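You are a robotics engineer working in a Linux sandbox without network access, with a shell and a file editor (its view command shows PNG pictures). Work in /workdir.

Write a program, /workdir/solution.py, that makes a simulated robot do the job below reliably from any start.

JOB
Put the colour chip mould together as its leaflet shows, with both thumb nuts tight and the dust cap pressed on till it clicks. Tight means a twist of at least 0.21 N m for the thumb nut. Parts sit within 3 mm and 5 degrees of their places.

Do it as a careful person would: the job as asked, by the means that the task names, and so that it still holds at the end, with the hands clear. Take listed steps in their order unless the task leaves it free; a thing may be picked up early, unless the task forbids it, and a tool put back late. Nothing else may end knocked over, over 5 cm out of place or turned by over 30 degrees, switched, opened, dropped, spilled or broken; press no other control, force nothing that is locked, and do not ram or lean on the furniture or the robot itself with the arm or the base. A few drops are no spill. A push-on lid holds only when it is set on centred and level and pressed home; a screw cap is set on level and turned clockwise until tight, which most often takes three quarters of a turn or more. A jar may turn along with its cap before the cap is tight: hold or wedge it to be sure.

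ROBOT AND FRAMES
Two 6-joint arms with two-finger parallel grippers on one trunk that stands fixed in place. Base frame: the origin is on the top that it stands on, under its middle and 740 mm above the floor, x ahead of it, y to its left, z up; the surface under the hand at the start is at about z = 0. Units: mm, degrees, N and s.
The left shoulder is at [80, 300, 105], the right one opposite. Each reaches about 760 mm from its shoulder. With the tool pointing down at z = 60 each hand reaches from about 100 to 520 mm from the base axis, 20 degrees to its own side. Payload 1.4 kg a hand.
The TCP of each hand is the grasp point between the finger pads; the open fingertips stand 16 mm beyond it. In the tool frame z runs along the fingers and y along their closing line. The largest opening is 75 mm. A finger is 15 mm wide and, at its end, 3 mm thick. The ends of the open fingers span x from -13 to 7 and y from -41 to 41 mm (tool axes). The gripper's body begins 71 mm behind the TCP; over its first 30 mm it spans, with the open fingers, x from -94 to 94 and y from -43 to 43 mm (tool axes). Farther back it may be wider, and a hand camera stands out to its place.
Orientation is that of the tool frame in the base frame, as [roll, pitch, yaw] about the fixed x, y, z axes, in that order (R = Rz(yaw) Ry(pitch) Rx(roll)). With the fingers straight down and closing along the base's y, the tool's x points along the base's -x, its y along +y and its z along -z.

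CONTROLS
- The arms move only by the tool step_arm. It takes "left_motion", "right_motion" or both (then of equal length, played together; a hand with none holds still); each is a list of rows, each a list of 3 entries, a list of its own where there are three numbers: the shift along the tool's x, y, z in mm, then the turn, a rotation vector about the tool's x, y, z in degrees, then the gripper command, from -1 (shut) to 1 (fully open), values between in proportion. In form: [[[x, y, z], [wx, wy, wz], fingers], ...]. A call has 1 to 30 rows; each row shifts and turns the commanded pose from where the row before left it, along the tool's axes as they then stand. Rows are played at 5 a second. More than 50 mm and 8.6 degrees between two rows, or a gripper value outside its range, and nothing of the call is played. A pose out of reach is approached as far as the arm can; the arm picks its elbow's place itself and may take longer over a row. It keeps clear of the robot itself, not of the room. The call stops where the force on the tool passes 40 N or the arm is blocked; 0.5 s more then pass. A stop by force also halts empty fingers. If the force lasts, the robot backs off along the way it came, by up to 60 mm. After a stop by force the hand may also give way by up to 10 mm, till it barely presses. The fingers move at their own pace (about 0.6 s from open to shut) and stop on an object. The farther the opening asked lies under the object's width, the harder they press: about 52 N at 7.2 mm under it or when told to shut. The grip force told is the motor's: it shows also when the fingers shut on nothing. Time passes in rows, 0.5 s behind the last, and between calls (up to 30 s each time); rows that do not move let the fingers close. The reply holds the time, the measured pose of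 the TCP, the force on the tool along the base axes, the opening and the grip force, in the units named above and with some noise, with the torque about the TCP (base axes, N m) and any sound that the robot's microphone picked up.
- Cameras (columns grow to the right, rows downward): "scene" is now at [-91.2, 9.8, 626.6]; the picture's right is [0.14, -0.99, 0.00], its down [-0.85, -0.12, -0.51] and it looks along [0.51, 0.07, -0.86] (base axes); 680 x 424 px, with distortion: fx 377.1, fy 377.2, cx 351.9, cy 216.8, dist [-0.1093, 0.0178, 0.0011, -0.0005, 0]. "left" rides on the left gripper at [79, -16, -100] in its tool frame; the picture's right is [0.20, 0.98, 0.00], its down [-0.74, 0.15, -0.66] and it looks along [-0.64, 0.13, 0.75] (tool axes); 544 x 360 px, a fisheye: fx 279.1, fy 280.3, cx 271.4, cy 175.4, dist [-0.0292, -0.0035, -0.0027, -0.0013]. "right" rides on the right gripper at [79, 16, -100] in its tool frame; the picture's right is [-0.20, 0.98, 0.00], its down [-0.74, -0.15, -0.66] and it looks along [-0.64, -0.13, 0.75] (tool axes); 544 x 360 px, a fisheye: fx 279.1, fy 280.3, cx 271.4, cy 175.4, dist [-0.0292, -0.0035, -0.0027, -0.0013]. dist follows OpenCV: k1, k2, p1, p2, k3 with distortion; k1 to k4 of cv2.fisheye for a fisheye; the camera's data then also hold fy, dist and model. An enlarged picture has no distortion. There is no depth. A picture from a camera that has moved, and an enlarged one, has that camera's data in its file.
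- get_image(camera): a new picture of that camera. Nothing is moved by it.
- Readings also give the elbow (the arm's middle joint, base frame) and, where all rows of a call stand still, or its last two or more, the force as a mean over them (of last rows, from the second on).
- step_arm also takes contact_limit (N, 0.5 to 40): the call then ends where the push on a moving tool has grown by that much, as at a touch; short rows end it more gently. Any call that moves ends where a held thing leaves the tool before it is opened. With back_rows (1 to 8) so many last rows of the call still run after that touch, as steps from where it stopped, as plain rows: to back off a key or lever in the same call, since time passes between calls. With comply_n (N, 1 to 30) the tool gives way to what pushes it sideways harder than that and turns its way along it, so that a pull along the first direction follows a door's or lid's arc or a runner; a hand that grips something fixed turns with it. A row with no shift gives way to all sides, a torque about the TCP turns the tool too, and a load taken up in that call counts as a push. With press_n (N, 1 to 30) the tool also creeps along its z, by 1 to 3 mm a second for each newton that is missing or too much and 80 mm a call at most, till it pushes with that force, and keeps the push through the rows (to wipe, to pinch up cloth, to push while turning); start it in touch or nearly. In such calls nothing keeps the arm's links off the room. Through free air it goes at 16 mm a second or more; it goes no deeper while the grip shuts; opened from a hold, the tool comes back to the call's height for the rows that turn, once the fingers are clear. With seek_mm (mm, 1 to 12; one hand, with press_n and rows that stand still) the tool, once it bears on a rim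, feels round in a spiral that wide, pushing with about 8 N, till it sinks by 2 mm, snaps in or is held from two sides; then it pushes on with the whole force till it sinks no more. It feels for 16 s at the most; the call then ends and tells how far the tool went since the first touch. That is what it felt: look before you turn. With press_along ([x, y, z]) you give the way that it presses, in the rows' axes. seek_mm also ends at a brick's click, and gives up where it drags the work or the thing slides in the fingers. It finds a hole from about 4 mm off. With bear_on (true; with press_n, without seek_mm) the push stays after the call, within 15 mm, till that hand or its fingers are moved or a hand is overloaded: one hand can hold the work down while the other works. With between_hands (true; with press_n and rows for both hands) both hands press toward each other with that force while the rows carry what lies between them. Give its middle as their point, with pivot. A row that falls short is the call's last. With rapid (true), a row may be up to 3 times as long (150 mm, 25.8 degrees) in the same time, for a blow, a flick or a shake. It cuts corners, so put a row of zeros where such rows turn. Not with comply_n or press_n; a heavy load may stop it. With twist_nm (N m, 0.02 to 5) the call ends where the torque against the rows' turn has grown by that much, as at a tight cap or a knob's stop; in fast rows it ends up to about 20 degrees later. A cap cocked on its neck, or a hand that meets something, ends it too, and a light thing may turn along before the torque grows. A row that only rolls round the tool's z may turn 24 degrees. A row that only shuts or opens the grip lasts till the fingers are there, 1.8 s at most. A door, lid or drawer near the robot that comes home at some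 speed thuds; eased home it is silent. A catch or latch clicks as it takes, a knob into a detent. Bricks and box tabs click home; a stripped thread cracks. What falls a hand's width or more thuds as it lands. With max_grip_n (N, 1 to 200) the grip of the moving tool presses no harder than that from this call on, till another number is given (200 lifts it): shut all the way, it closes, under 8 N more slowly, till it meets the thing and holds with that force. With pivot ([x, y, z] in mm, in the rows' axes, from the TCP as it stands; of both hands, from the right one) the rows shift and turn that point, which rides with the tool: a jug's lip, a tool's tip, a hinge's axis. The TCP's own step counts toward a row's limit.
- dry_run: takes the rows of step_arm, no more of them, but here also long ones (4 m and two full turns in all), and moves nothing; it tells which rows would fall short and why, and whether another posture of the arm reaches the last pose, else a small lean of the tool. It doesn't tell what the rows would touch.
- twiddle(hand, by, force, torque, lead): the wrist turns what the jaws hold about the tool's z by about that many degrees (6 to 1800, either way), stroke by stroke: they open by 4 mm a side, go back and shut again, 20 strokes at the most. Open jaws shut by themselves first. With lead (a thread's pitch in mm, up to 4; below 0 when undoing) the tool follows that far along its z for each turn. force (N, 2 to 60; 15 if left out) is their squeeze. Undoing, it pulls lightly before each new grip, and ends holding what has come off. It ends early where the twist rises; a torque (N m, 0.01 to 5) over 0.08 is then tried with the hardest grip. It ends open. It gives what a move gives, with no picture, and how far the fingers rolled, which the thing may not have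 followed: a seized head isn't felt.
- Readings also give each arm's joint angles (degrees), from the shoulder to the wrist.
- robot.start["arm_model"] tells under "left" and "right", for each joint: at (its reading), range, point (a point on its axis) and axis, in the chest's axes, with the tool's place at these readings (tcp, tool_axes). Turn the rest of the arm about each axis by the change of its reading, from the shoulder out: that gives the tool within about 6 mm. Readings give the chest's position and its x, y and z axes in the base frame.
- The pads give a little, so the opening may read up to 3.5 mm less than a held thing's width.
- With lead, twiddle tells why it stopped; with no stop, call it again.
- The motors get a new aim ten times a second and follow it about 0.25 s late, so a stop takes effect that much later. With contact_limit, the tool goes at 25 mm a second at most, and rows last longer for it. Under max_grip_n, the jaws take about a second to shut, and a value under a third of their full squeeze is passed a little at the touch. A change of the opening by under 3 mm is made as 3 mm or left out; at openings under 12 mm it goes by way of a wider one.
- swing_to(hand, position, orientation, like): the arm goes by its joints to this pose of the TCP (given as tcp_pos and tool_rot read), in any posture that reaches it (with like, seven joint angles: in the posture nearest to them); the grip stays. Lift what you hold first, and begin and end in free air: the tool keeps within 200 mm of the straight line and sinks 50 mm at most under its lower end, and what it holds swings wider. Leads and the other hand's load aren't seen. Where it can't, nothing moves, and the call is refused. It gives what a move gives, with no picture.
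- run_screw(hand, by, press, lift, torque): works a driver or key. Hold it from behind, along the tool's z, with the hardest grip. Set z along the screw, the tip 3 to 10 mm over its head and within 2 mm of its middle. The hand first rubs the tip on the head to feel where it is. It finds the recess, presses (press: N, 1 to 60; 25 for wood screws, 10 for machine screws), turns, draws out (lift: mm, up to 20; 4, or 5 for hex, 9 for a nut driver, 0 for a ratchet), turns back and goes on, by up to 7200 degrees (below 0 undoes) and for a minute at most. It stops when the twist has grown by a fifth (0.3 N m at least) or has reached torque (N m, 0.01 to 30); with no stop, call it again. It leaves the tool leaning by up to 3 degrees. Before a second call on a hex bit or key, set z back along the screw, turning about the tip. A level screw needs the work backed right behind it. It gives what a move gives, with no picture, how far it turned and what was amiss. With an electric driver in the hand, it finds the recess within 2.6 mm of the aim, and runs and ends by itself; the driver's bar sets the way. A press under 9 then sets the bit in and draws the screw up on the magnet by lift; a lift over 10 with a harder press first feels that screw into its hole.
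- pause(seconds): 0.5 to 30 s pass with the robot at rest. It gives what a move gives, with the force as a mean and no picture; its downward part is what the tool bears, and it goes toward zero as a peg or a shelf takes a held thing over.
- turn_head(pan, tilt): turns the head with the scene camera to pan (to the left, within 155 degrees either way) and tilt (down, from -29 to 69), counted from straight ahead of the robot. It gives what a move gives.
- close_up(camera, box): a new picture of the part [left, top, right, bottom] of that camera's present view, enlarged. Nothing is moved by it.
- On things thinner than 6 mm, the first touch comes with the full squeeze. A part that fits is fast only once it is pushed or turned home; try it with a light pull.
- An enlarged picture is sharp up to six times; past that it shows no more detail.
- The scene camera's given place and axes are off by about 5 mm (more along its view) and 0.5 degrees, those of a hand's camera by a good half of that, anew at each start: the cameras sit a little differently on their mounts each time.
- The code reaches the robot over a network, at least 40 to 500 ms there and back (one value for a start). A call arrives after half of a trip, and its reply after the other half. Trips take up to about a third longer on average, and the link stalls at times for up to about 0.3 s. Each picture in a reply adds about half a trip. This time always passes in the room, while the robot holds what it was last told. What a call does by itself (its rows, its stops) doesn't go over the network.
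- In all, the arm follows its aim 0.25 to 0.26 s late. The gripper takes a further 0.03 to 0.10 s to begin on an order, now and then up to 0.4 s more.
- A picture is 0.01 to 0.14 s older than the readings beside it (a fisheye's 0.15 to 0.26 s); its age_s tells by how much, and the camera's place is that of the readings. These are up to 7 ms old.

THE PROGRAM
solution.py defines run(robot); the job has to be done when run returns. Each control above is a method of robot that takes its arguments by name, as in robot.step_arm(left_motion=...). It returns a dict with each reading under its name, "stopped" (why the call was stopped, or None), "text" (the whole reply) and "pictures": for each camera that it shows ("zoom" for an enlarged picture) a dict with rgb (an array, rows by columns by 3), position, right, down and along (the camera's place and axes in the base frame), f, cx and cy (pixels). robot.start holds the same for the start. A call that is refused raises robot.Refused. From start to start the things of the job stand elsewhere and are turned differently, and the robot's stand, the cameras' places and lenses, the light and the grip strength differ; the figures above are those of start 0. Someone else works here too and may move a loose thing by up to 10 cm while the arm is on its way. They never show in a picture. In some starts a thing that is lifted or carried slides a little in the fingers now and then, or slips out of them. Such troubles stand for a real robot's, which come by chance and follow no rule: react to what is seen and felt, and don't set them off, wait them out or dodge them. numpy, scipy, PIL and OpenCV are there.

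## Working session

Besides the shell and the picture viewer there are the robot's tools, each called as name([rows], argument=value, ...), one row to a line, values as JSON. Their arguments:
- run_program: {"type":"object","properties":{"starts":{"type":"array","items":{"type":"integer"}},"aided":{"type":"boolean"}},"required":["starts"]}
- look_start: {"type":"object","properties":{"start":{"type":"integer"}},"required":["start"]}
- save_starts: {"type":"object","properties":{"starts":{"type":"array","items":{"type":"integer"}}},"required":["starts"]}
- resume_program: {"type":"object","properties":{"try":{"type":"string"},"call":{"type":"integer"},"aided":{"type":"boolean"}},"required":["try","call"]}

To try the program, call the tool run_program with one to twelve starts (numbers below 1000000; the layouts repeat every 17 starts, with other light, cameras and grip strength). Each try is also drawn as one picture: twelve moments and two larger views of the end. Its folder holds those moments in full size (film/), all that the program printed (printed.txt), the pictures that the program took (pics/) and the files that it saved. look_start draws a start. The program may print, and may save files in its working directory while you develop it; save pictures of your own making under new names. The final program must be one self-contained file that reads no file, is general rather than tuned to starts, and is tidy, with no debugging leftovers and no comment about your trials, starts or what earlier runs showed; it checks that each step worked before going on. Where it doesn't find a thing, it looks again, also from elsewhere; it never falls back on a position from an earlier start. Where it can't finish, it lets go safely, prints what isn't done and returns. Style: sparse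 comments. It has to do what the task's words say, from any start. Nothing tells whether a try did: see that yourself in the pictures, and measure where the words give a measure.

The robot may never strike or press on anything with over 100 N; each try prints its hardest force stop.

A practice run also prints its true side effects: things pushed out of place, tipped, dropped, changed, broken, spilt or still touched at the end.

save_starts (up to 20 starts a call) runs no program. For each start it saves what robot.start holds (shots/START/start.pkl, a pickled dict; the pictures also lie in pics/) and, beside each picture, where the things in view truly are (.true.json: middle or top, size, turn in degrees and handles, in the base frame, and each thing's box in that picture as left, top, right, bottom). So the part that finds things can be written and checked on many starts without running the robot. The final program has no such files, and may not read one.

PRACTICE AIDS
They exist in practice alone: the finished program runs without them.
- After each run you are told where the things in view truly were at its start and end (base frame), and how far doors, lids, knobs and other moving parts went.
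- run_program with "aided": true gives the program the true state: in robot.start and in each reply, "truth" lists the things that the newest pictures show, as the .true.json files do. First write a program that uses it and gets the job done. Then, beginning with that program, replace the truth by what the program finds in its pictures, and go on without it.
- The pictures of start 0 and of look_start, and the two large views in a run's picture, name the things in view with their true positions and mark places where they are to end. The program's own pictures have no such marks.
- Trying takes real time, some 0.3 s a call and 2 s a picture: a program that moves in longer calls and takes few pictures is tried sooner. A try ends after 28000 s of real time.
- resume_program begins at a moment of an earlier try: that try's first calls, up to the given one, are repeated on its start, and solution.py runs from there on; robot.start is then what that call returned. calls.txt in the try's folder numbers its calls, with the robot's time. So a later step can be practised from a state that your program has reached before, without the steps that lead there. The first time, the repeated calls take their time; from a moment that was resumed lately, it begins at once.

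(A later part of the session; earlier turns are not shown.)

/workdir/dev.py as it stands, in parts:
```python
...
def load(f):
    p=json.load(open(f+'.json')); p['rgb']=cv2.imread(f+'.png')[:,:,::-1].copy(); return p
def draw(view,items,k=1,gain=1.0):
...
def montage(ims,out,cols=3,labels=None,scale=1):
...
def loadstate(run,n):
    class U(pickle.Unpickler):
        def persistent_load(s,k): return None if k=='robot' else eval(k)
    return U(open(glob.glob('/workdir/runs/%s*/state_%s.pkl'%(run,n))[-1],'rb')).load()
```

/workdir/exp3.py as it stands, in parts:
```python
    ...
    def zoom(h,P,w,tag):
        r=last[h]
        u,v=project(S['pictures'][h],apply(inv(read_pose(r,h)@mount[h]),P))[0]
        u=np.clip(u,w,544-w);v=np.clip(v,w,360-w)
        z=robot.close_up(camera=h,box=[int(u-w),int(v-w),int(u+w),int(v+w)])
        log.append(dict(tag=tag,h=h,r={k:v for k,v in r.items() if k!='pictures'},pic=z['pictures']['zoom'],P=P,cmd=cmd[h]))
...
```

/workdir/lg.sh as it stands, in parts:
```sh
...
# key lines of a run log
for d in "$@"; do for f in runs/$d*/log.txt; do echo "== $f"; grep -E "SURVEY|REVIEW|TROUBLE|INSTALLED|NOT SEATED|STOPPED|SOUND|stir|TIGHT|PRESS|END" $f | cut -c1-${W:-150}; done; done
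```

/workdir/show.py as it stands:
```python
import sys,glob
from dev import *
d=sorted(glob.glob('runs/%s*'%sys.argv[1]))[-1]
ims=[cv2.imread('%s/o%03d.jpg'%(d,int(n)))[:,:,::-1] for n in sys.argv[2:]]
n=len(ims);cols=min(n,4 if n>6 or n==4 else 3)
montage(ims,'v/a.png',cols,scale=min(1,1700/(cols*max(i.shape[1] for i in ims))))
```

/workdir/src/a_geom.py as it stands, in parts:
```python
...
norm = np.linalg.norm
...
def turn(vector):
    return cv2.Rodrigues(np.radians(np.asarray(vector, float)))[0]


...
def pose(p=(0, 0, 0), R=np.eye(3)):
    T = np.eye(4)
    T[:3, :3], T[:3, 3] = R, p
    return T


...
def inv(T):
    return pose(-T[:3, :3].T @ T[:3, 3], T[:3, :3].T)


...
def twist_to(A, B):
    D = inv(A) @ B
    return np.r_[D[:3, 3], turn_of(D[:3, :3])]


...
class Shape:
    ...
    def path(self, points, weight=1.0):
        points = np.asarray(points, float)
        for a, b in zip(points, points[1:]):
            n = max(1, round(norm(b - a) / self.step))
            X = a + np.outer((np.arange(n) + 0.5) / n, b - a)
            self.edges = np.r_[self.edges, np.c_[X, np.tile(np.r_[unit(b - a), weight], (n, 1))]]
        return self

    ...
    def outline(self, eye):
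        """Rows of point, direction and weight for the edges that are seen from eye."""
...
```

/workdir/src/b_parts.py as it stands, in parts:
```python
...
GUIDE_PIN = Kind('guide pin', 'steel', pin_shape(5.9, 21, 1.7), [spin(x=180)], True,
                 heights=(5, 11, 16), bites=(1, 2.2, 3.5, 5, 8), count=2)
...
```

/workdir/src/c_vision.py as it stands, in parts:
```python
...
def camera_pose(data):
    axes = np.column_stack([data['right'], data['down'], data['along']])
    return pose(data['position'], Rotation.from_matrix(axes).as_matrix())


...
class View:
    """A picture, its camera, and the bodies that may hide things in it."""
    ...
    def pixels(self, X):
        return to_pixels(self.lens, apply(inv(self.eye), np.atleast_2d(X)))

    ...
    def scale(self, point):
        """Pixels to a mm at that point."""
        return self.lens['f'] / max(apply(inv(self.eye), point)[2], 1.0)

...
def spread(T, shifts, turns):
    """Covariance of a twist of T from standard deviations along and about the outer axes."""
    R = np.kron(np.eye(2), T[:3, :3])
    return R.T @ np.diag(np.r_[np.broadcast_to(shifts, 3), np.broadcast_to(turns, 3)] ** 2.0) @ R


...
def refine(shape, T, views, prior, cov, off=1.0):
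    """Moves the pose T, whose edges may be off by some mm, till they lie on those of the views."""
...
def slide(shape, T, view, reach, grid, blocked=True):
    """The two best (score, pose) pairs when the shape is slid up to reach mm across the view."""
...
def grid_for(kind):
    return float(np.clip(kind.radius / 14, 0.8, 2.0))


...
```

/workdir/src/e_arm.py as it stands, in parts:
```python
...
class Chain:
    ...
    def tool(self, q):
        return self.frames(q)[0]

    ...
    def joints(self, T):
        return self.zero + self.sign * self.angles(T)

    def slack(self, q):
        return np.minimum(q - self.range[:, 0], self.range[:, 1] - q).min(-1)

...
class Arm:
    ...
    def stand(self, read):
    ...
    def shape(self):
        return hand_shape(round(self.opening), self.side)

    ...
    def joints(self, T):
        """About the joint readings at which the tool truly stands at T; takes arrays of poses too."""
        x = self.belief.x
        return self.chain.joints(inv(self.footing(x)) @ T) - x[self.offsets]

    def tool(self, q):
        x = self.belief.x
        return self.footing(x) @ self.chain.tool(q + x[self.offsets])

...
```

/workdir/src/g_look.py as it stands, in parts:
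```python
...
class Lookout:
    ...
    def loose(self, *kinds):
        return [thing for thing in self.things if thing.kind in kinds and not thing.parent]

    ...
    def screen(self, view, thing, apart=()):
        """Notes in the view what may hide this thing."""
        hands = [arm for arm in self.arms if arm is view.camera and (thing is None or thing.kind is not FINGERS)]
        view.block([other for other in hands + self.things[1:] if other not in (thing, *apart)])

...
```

View /workdir/v/a.png

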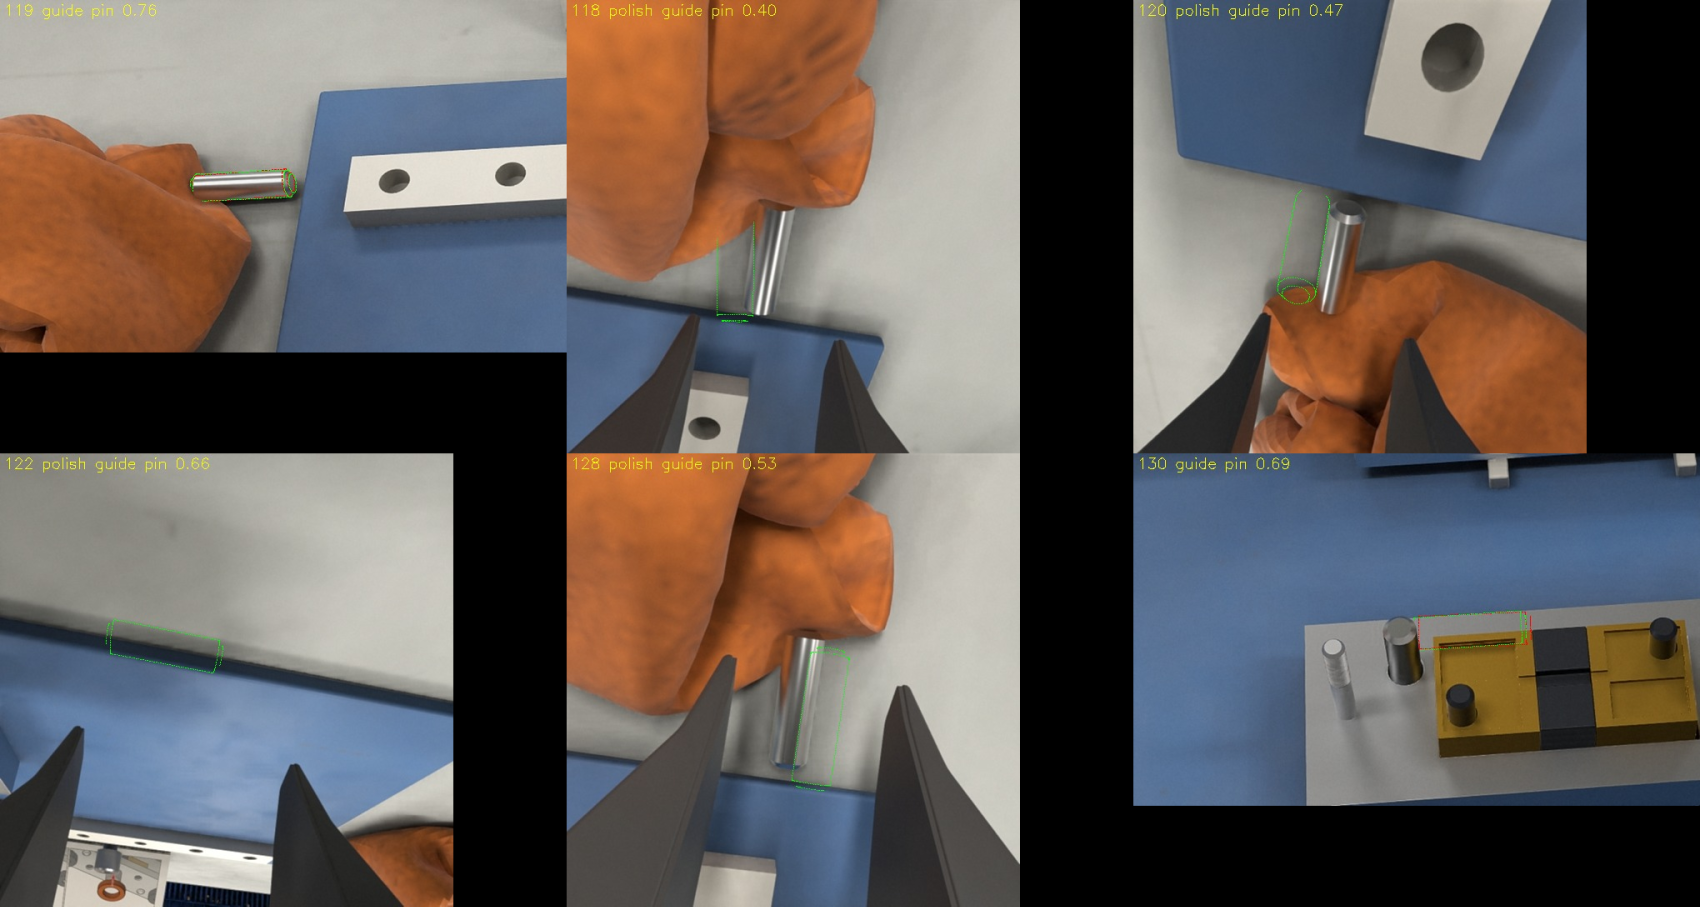

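```bash
cd /workdir; cat >> dev.py <<'E'
import re
def pic_of(run,n):
    d=sorted(glob.glob('/workdir/runs/%s*'%run))[-1];c=d+'/thumbs.pkl'
    th=lambda f:cv2.resize(cv2.imread(f),(40,40),interpolation=cv2.INTER_AREA)[3:].astype(np.int16)
    if not os.path.exists(c): pickle.dump({f[:-4]:th(f) for f in glob.glob(d+'/pics/*zoom.png')},open(c,'wb'))
    T=pickle.load(open(c,'rb'));o=th(d+'/o%03d.jpg'%n)
    return min(T,key=lambda f:np.abs(T[f]-o).mean())
def state_before(run,n):
    d=sorted(glob.glob('/workdir/runs/%s*'%run))[-1];s=None
    for l in open(d+'/log.txt'):
        if 'STATE' in l: s=l.split()[-1]
        if ' o%d '%n in l: break
    return loadstate(run,s or min(int(re.findall(r'state_(\d+)',f)[0]) for f in glob.glob(d+'/state_*')))
def replay(run,n,J=None):
    J=J or state_before(run,n);pic=load(pic_of(run,n))
    if pic['rgb'].shape[0]!=pic['rgb'].shape[1]: return J,View(pic,J.head)
    C=camera_pose(pic)
    def fitness(arm):
        T=C@inv(arm.seat);q=arm.chain.joints(T);return norm(twist_to(arm.chain.tool(q),T))+1e3*(arm.chain.slack(q)<-5)
    arm=min(J.arms,key=fitness);arm.stand(C@inv(arm.seat));return J,View(pic,arm)
E
cat > t.py <<'E'
from dev import *
ims=[]
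for n in (118,120,128):
    J,view=replay('025_start35',n);p=J.loose(GUIDE_PIN)[0];k=p.kind;view.camera.opening=37
    J.screen(view,p);print(view.camera.name,p.T[:3,3],p.T[:3,2],'grain',view.grain,'scale',view.scale(p.T[:3,3]))
    fs=[]
    for d in np.random.default_rng(0).normal(0,[3,3,1,3,3,5],(40,6)):
        T=pose(np.array([414.5,312,7])+d[:3],turn(d[3:])@turn([87,0,0]))
        fs.append(refine(k.shape,T,[view],T,spread(T,4,10),1))
    fs.sort(key=lambda f:-f.score)
    for f in fs[:4]: print('  ',f.T[:3,3],f.T[:3,2],'%.2f %.0f'%(f.score,f.seen))
    im=draw(view,[(k.shape,fs[0].T)],2);u,v=(view.pixels(fs[0].T[:3,3])[0]*2).astype(int);ims.append(im[max(0,v-250):v+250,max(0,u-200):u+200])
    print('   blocked',len(view.outline(k.shape,fs[0].T)),len(view.outline(k.shape,fs[0].T,False)))
    print([(round(s,2),T[:3,3].round()) for s,T in slide(k.shape,p.T,view,20,grid_for(k),False)])
montage(ims,'v/a.png')
E
python3 t.py
```

```text
left [417.92 311.6    5.95] [0.01 1.   0.01] grain 0.6705681085586548 scale 3.5351380403781087
   [415.66 317.36   9.58] [ 0.01 -1.    0.08] 0.71 75
   [415.7 314.4   9.8] [ 0.01 -0.99  0.1 ] 0.70 82
   [415.56 318.21  10.42] [ 0.02 -1.   -0.02] 0.70 74
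   [414.12 304.68  -0.07] [ 0.02 -1.    0.03] 0.70 76
   blocked 175 317
[(np.float64(4.37), array([433., 313.,   7.])), (np.float64(3.83), array([426., 309.,  10.]))]
left [417.92 311.6    5.95] [0.01 1.   0.01] grain 0.7624412178993225 scale 3.459531916476762
   [416.53 309.29   8.6 ] [ 0.01 -1.   -0.04] 0.77 123
   [416.28 312.21   3.07] [ 0.02 -1.    0.02] 0.65 109
   [417.29 312.33   5.01] [-0.03 -1.   -0.06] 0.55 120
   [416.46 312.76   8.41] [ 0.02 -1.    0.07] 0.54 116
   blocked 300 315
[(np.float64(3.7), array([417., 314.,  10.])), (np.float64(3.13), array([414., 309.,   3.]))]
left [417.92 311.6    5.95] [0.01 1.   0.01] grain 0.758111298084259 scale 3.88092027984587
   [413.42 308.31   7.31] [ 0.01 -1.   -0.03] 0.58 116
   [417.07 311.55   8.83] [-0.02 -0.96  0.27] 0.57 114
   [417.75 314.9    1.79] [ 0.02 -1.   -0.03] 0.53 94
   [413.17 309.03  10.22] [ 0.01 -1.    0.03] 0.53 109
   blocked 276 317
[(np.float64(4.45), array([425., 305.,   8.])), (np.float64(4.34), array([434., 305.,   9.]))]
```

View /workdir/v/a.png

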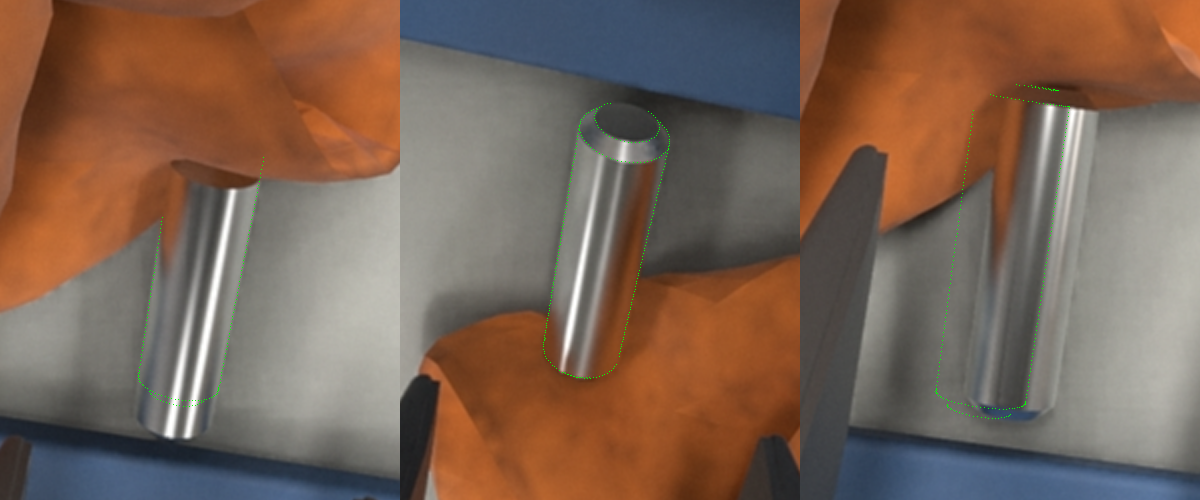

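```bash
cd /workdir; grep -h "plan cavity" runs/021_start20/log.txt | tail -5 | cut -c1-170; echo; grep -h "plan .*cavity\|polish cavity\|TROUB" runs/025_start37/log.txt | sed -n 5,16p | cut -c1-170; echo;  grep -h "plan .*cavity\|polish cavity\|TROUB\|scan cav" runs/025_start36/log.txt | sed -n 8,30p | cut -c1-170
```

```text
  506 plan cavity insert left cost 50.8 from [155.  296.6  30.8] z [-1.7 -6.1 -7.7] to [271.8 235.4  31.6] z [ 0.  -7.1 -7.1] seat None [48, 48]
  520 plan cavity insert left cost 49.1 from [153.  299.1  32.7] z [-1.8 -6.1 -7.7] to [271.8 238.6  34.8] z [ 0.  -7.1 -7.1] seat None [48, 48]
  668 plan cavity insert left cost 21.8 from [271.1 225.9  39.7] z [  0.4   0.8 -10. ] to [147.1 104.2  47.5] z [ 1.5  0.  -9.9] seat 0 [54, 54]
  669 plan cavity insert left cost 21.8 from [271.1 225.9  39.7] z [  0.4   0.8 -10. ] to [147.1 104.2  47.5] z [ 1.5  0.  -9.9] seat 0 [54, 54]
  678 plan cavity insert left cost 20.6 from [277.5 230.3  39.5] z [  0.   0. -10.] to [147.1 104.2  47.7] z [ 1.5  0.  -9.9] seat 0 [54, 54]

  407 plan cavity insert left cost 38.4 from [251.9 157.3  30.7] z [ 1.3  0.4 -9.9] to [267.8 136.7  30.8] z [ 1.1 -0.7 -9.9] seat None [48, 48]
  437 plan NONE cavity insert [151.2 288.7  19.7] [-2.5 -0.   9.7]
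  437 plan cavity insert left cost 23.0 from [270.7 136.   40. ] z [-0.7 -1.  -9.9] to [144.7 101.5  48.2] z [ 1.3  1.3 -9.8] seat 1 [54, 54]
  438 plan cavity insert left cost 23.0 from [270.7 136.   40. ] z [-0.7 -1.  -9.9] to [144.7 101.5  48.2] z [ 1.3  1.3 -9.8] seat 1 [54, 54]
  443   o36 polish cavity insert 0.89 [269.6 138.4  20.3] axis [-0.  -0.1 10. ] TRUE [273 137  21] t0 y60.0
  443 plan cavity insert left cost 21.6 from [270.3 139.1  39.3] z [-0.6 -1.1 -9.9] to [144.7 101.7  48.2] z [ 1.3  1.3 -9.8] seat 1 [54, 54]
  516 plan NONE cavity insert [151.2 288.4  19.8] [-2.5 -0.   9.7]
  517 plan NONE cavity insert [151.2 288.4  19.8] [-2.5 -0.   9.7]
  536   o46 polish cavity insert 0.90 [149.8 288.1  20.7] axis [-2.4  0.   9.7] TRUE [153 288  19] t14 y-31.0
  536 plan NONE cavity insert [150.  289.1  19.8] [-2.4  0.   9.7]
  541   o48 polish cavity insert 0.88 [147.6 287.5  18.8] axis [-2.3  0.1  9.7] TRUE [153 288  19] t14 y-31.0
  543 plan NONE cavity insert [147.4 287.9  18.5] [-2.3  0.1  9.7]

  582 plan cavity insert left cost 30.3 from [245.6 148.4  50.4] z [ 0.  -2.6 -9.7] to [246.4  84.6  49. ] z [ 0.   2.6 -9.7] seat 0 [54, 54]
  591   o53 polish cavity insert 0.78 [246.7 145.4  30.8] axis [  0.    0.1 -10. ] TRUE [245 142  31] t0 y90.0
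  593 plan cavity insert right cost 95.9 from [246.7 137.1  48.5] z [-0.   3.8 -9.2] to [238.8 -39.3  37.7] z [ 1.9  3.3 -9.2] seat None [54, 54]
  606   o55 polish cavity insert 0.89 [242.7 145.6  30.7] axis [ 0.  0. 10.] TRUE [245 142  31] t0 y90.0
  607 plan cavity insert left cost 34.7 from [242.8 149.4  49.1] z [ 0.  -2.6 -9.7] to [246.5  84.7  49. ] z [ 0.   2.6 -9.7] seat 0 [54, 54]
  624   o57 polish cavity insert 0.76 [249.2 122.9  30.4] axis [-2.   0.6  9.8] TRUE [245 142  31] t0 y90.0
  626 plan NONE cavity insert [249.3 122.9  30.8] [-2.1  0.6  9.8]
  634   o59 polish cavity insert 0.81 [244.8 145.7  33.9] axis [ 0.3 -0.  10. ] TRUE [245 142  31] t0 y90.0
  634 plan cavity insert left cost 29.8 from [246.2 149.   50.8] z [-0.  -2.6 -9.7] to [246.3  84.8  49. ] z [ 0.   2.6 -9.7] seat 0 [54, 54]
  642   o61 polish cavity insert 0.54 [270.1 162.8  39.7] axis [9.9 0.  1.4] TRUE [245 142  31] t0 y90.0
  642 TROUBLE the cavity insert is not where it was call 186 in ['install', 'approach', 'inspect']
  670 scan cavity insert 3 [[241.0, 143.0, 40.0]]
  671 plan cavity insert left cost 43.8 from [241.2 147.1  57.7] z [ 0.  -2.6 -9.7] to [246.2  84.7  49.1] z [ 0.   2.6 -9.7] seat 0 [54, 54]
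  672 plan cavity insert left cost 43.8 from [241.2 147.1  57.7] z [ 0.  -2.6 -9.7] to [246.2  84.7  49.1] z [ 0.   2.6 -9.7] seat 0 [54, 54]
  681   o63 polish cavity insert 0.78 [248.3 139.1  48.7] axis [ -0.  -10.    0.6] TRUE [245 142  31] t0 y90.0
  682 plan cavity insert right cost 48.1 from [247.8 124.1  61.3] z [ 0.3  7.5 -6.6] to [233.6 -27.   36.3] z [ 5.3 -3.  -7.9] seat None [48, 48]
  701   o65 polish cavity insert 0.57 [257.3 205.5  44.8] axis [-10.    0.8   0.5] TRUE [245 142  31] t0 y90.0
  701 TROUBLE the cavity insert is not where it was call 222 in ['install', 'approach', 'inspect']
  730 scan cavity insert 3 []
  739   o66 polish cavity insert 0.88 [150.4 405.   17.1] axis [-2.3  0.1  9.7] TRUE [153 398  19] t13 y135.0
  740 plan cavity insert left cost 54.4 from [146.  406.   26.9] z [ 4.8 -2.7 -8.4] to [301.3 355.   30.6] z [ 0.   3.8 -9.2] seat None [54, 54]
  741 plan cavity insert left cost 54.4 from [146.  406.   26.9] z [ 4.8 -2.7 -8.4] to [301.3 355.   30.6] z [ 0.   3.8 -9.2] seat None [54, 54]
  752   o68 polish cavity insert 0.85 [157.7 400.9  18.2] axis [-2.3 -0.2  9.7] TRUE [153 398  19] t13 y135.0
```

```bash
cd /workdir; awk '$1>=505 && $1<=583' runs/025_start36/log.txt | grep -v "  go\|grip\|height" | cut -c1-170 | tail -22; awk '$1>=752 && $1<=782' runs/025_start36/log.txt | cut -c1-190; grep -B6 "does not get" runs/025_start41/log.txt | cut -c1-190
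```

```text
  505   o44 cavity insert score 0.83 seen 326 sur 1 d [ 0.4 -0.   0.5] [-0.1  0.   0.2] at [ 90.8 114.3  13.7] TRUE [ 87 110  13] t0 y114.0
  513   o45 cavity insert score 0.79 seen 280 sur 1 d [ 0.4 -0.1  0.2] [-0.2  0.1  0.1] at [ 92.7 113.8  55.8] TRUE [ 89 109  55] t0 y114.0
  513   held [-0.8  0.2 19.1] axis [  7.8   0.2 -56.8]
  519   o46 cavity insert score 0.82 seen 282 sur 0 d [ 0.  -0.1 -0.2] [0.3 0.1 0.1] at [244.2 148.3  96. ] TRUE [242 144  95] t1 y90.0
  519   held [-0.8  0.3 19.2] axis [  7.5   0.3 -56.8]
  519   o47 bolster score 0.93 seen 689 sur 9 d [0.4 2.5 0.8] [0.3 0.3 0.2] at [246.6 120.1  30.7] TRUE [245 115  42] t0 y-90.0
  524   o48 cavity insert score 0.78 seen 280 sur 0 d [0.  0.  0.2] [-0.1 -0.1 -0.1] at [246.5 149.2  64.4] TRUE [245 146  63] t1 y90.0
  524   held [-0.7  0.3 19. ] axis [  7.6   0.2 -56.8]
  525   o49 bolster score 0.88 seen 429 sur 5 d [0.2 0.2 0.6] [0.1 0.2 0. ] at [247.  118.   30.5] TRUE [245 115  42] t0 y-90.0
  536   stir 3.5
  554   o50 bolster score 0.93 seen 748 sur 7 d [-1.6 -0.2  0.5] [ 0.   0.2 -0.2] at [245.5 117.3  30.4] TRUE [245 115  42] t0 y-90.0
  555   o51 cavity insert score 0.89 seen 235 sur 2 d [ 0.3 -1.4 -0. ] [-0.1  0.4  0.1] at [246.7 144.2  30.9] TRUE [245 142  31] t0 y90.0
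  555 INSTALLED cavity insert [-0.6 -0.1  0.   0.   0.   0. ] clock 234.8 call 134
  555 STATE setting in the cavity insert 134
  582   o52 cavity insert score 0.91 seen 266 sur 1 d [ 1.2  0.3 -1.9] [ 0.2 -0.2 -0.6] at [246.5 144.9  30.9] TRUE [245 142  31] t0 y90.0
  582 scan cavity insert 3 [[246.0, 145.0, 32.0]]
  582 plan cavity insert left cost 30.3 from [245.6 148.4  50.4] z [ 0.  -2.6 -9.7] to [246.4  84.6  49. ] z [ 0.   2.6 -9.7] seat 0 [54, 54]
  582 plan cavity insert left cost 30.3 from [245.6 148.4  50.4] z [ 0.  -2.6 -9.7] to [246.4  84.6  49. ] z [ 0.   2.6 -9.7] seat 0 [54, 54]
  752   o68 polish cavity insert 0.85 [157.7 400.9  18.2] axis [-2.3 -0.2  9.7] TRUE [153 398  19] t13 y135.0
  753   o69 cavity insert score 0.85 seen 302 sur 0 d [ 0.   0.1 -0.8] [ 0. -0.  0.] at [157.7 400.9  18.2] TRUE [153 398  19] t13 y135.0
  753 plan cavity insert left cost 56.0 from [152.7 403.6  26.9] z [ 5.5 -3.3 -7.7] to [301.3 353.8  30.2] z [ 0.   5.  -8.7] seat None [54, 54]
  755   grip left 54 -> 53.7 0.1
  758   go [148.7 399.2  61.3] miss [-4.1  1.2  6.9] [2.  3.1 0.6] lag [ 2.8 -0.4 -4.3]
  761   go [149.2 399.8  57. ] miss [-4.7  0.7 11.1] [2.  3.  0.6] lag [ 3.1 -0.  -7.3]
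  762   o70 cavity insert score 0.81 seen 301 sur 0 d [-0.2  0.1 -0.4] [-0.1  0.2 -0.3] at [157.5 401.   18.2] TRUE [153 398  19] t13 y135.0
  764 TROUBLE the left arm does not get to its goal call 272 in ['install', 'take', 'go', 'reach']
  765   grip left 63.7 -> 63.6 0.1
  767 plan cavity insert left cost 56.1 from [159.4 397.2  27.6] z [-2.5  4.3 -8.7] to [298.7 362.5  29.5] z [ 3.  -5.3 -7.9] seat None [54, 54]
  768 plan cavity insert left cost 56.1 from [159.4 397.2  27.6] z [-2.5  4.3 -8.7] to [298.7 362.5  29.5] z [ 3.  -5.3 -7.9] seat None [54, 54]
  779   grip left 67.0 -> 66.6 0.0
  780   o71 polish cavity insert 0.87 [156.2 400.8  20.5] axis [-2.2  0.3  9.8] TRUE [153 398  19] t13 y135.0
  780   o72 cavity insert score 0.92 seen 310 sur 2 d [0.3 0.2 1.8] [ 1.9 -4.2  0.2] at [157.1 401.2  20.4] TRUE [153 398  19] t13 y135.0
  781 plan NONE cavity insert [156.8 401.1  20.3] [-2.9 -0.   9.6]
  781 TROUBLE the cavity insert is not where it was call 280 in ['install', 'approach']
  615   o53 cavity insert score 0.93 seen 322 sur 3 d [ 0. -0. -0.] [ 0.9 -0.1 -0.1] at [ 78.7 -50.3  13. ] TRUE [ 80 -52  13] t0 y140.0
  615 plan cavity insert right cost 36.7 from [ 77.  -53.   22.7] z [ 0.9  1.1 -9.9] to [ 358.1 -354.6   30.8] z [ 1.3 -0.  -9.9] seat None [48, 48]
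  617   grip right 48 -> 47.8 0.0
  617   go [ 77.2 -53.1  57.7] miss [ 1.  -1.   3.2] [-0.6 -0.   0.1] lag [0. 0. 0.]
  621   go [ 77.1 -53.1  48.8] miss [ 0.9 -1.1 11.1] [-0.4 -0.   0.1] lag [-0.7  0.9 -7.7]
  622   o54 cavity insert score 0.82 seen 321 sur 1 d [-0.4  0.1  0.3] [ 0.  -0.   0.1] at [ 78.1 -51.1  13.2] TRUE [ 80 -52  13] t0 y140.0
  624 TROUBLE the right arm does not get to its goal call 153 in ['install', 'take', 'go', 'reach']
--
  636   o56 cavity insert score 0.83 seen 305 sur 1 d [ 0.7  0.4 -4. ] [-0. -0. -0.] at [ 78.9 -51.6  11. ] TRUE [ 80 -52  13] t0 y140.0
  636 plan cavity insert right cost 38.7 from [ 79.9 -49.9  21.4] z [-1.9 -2.5 -9.5] to [ 360.3 -351.7   30.6] z [-0.  -3.8 -9.2] seat None [48, 48]
  638   grip right 48 -> 47.8 0.1
  639   go [ 79.3 -49.4  56.4] miss [-0.2  0.1  3.9] [-1.1  2.2 -0.4] lag [0. 0. 0.]
  643   go [ 79.4 -49.5  49.1] miss [-0.7  0.  11.3] [-1.1  2.2 -0.3] lag [  0.7   0.5 -15.7]
  645   o57 cavity insert score 0.65 seen 306 sur 4 d [-0.1  0.1 -0.1] [-0.8 -0.1 -0.1] at [ 78.5 -51.6  11.5] TRUE [ 80 -52  13] t0 y140.0
  647 TROUBLE the right arm does not get to its goal call 170 in ['install', 'take', 'go', 'reach']
```

```bash
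cd /workdir; grep -h "plan .*nut\|polish thumb" runs/025_start41/log.txt | sed -n 7,12p | cut -c1-170; grep -h "plan .*nut\|polish thumb" runs/025_start43/log.txt | sed -n 6,10p | cut -c1-170; grep STATE runs/025_start41/log.txt | tail -1;  grep STATE runs/025_start43/log.txt | tail -4; N=$(grep "polish thumb" runs/025_start41/log.txt | sed -n 2,3p | awk '{print substr($2,2)}'); python3 show.py 025_start41 $N; cp v/a.png v/b.png;  N=$(grep "polish thumb" runs/025_start43/log.txt | sed -n 2,3p | awk '{print substr($2,2)}'); python3 show.py 025_start43 $N; python3 -c "
import cv2,numpy as np
a=np.hstack([cv2.imread('v/b.png'),cv2.imread('v/a.png')]);cv2.imwrite('v/a.png',cv2.resize(a,None,fx=.7,fy=.7,interpolation=cv2.INTER_AREA))"
```

```text
 1550 plan NONE thumb nut [ 450.9 -423.3   13.6] [ -0.7 -10.    0.1]
 1556   o171 polish thumb nut 0.70 [ 450.6 -423.6   14.7] axis [ -0.5 -10.    0.2] TRUE [ 453 -421   14] t90 y178.0
 1556 plan NONE thumb nut [ 449.7 -422.8   13.7] [ -0.5 -10.    0.1]
 1560   o173 polish thumb nut 0.78 [ 450.3 -421.2   11.3] axis [ -0.4 -10.    0. ] TRUE [ 453 -421   14] t90 y178.0
 1560 plan NONE thumb nut [ 449.5 -421.7   13.2] [ -0.4 -10.    0. ]
 1567   o175 polish thumb nut 0.64 [ 449.5 -423.1   16.2] axis [ -0.6 -10.    0.6] TRUE [ 453 -421   14] t90 y178.0
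 1395 plan NONE thumb nut [ 163.6 -319.4   10. ] [-1.1  0.7  9.9]
 1396 plan NONE thumb nut [ 163.6 -319.4   10. ] [-1.1  0.7  9.9]
 1417   o163 polish thumb nut 0.73 [ 165.5 -319.6    6.6] axis [-1.3  0.2  9.9] TRUE [ 156 -316   10] t7 y-63.0
 1418 plan NONE thumb nut [ 164.9 -317.7    7.5] [-1.3  0.2  9.9]
 1425   o165 polish thumb nut 0.66 [ 165.5 -313.5   10.8] axis [-1.2  0.   9.9] TRUE [ 156 -316   10] t7 y-63.0
 1549 STATE setting in the thumb nut 566
 1801 STATE turning the thumb nuts, round 1 763
 1810 STATE setting in the thumb nut 768
 1932 STATE turning the thumb nuts, round 1 847
 2203 STATE turning the thumb nuts, round 2 941
```

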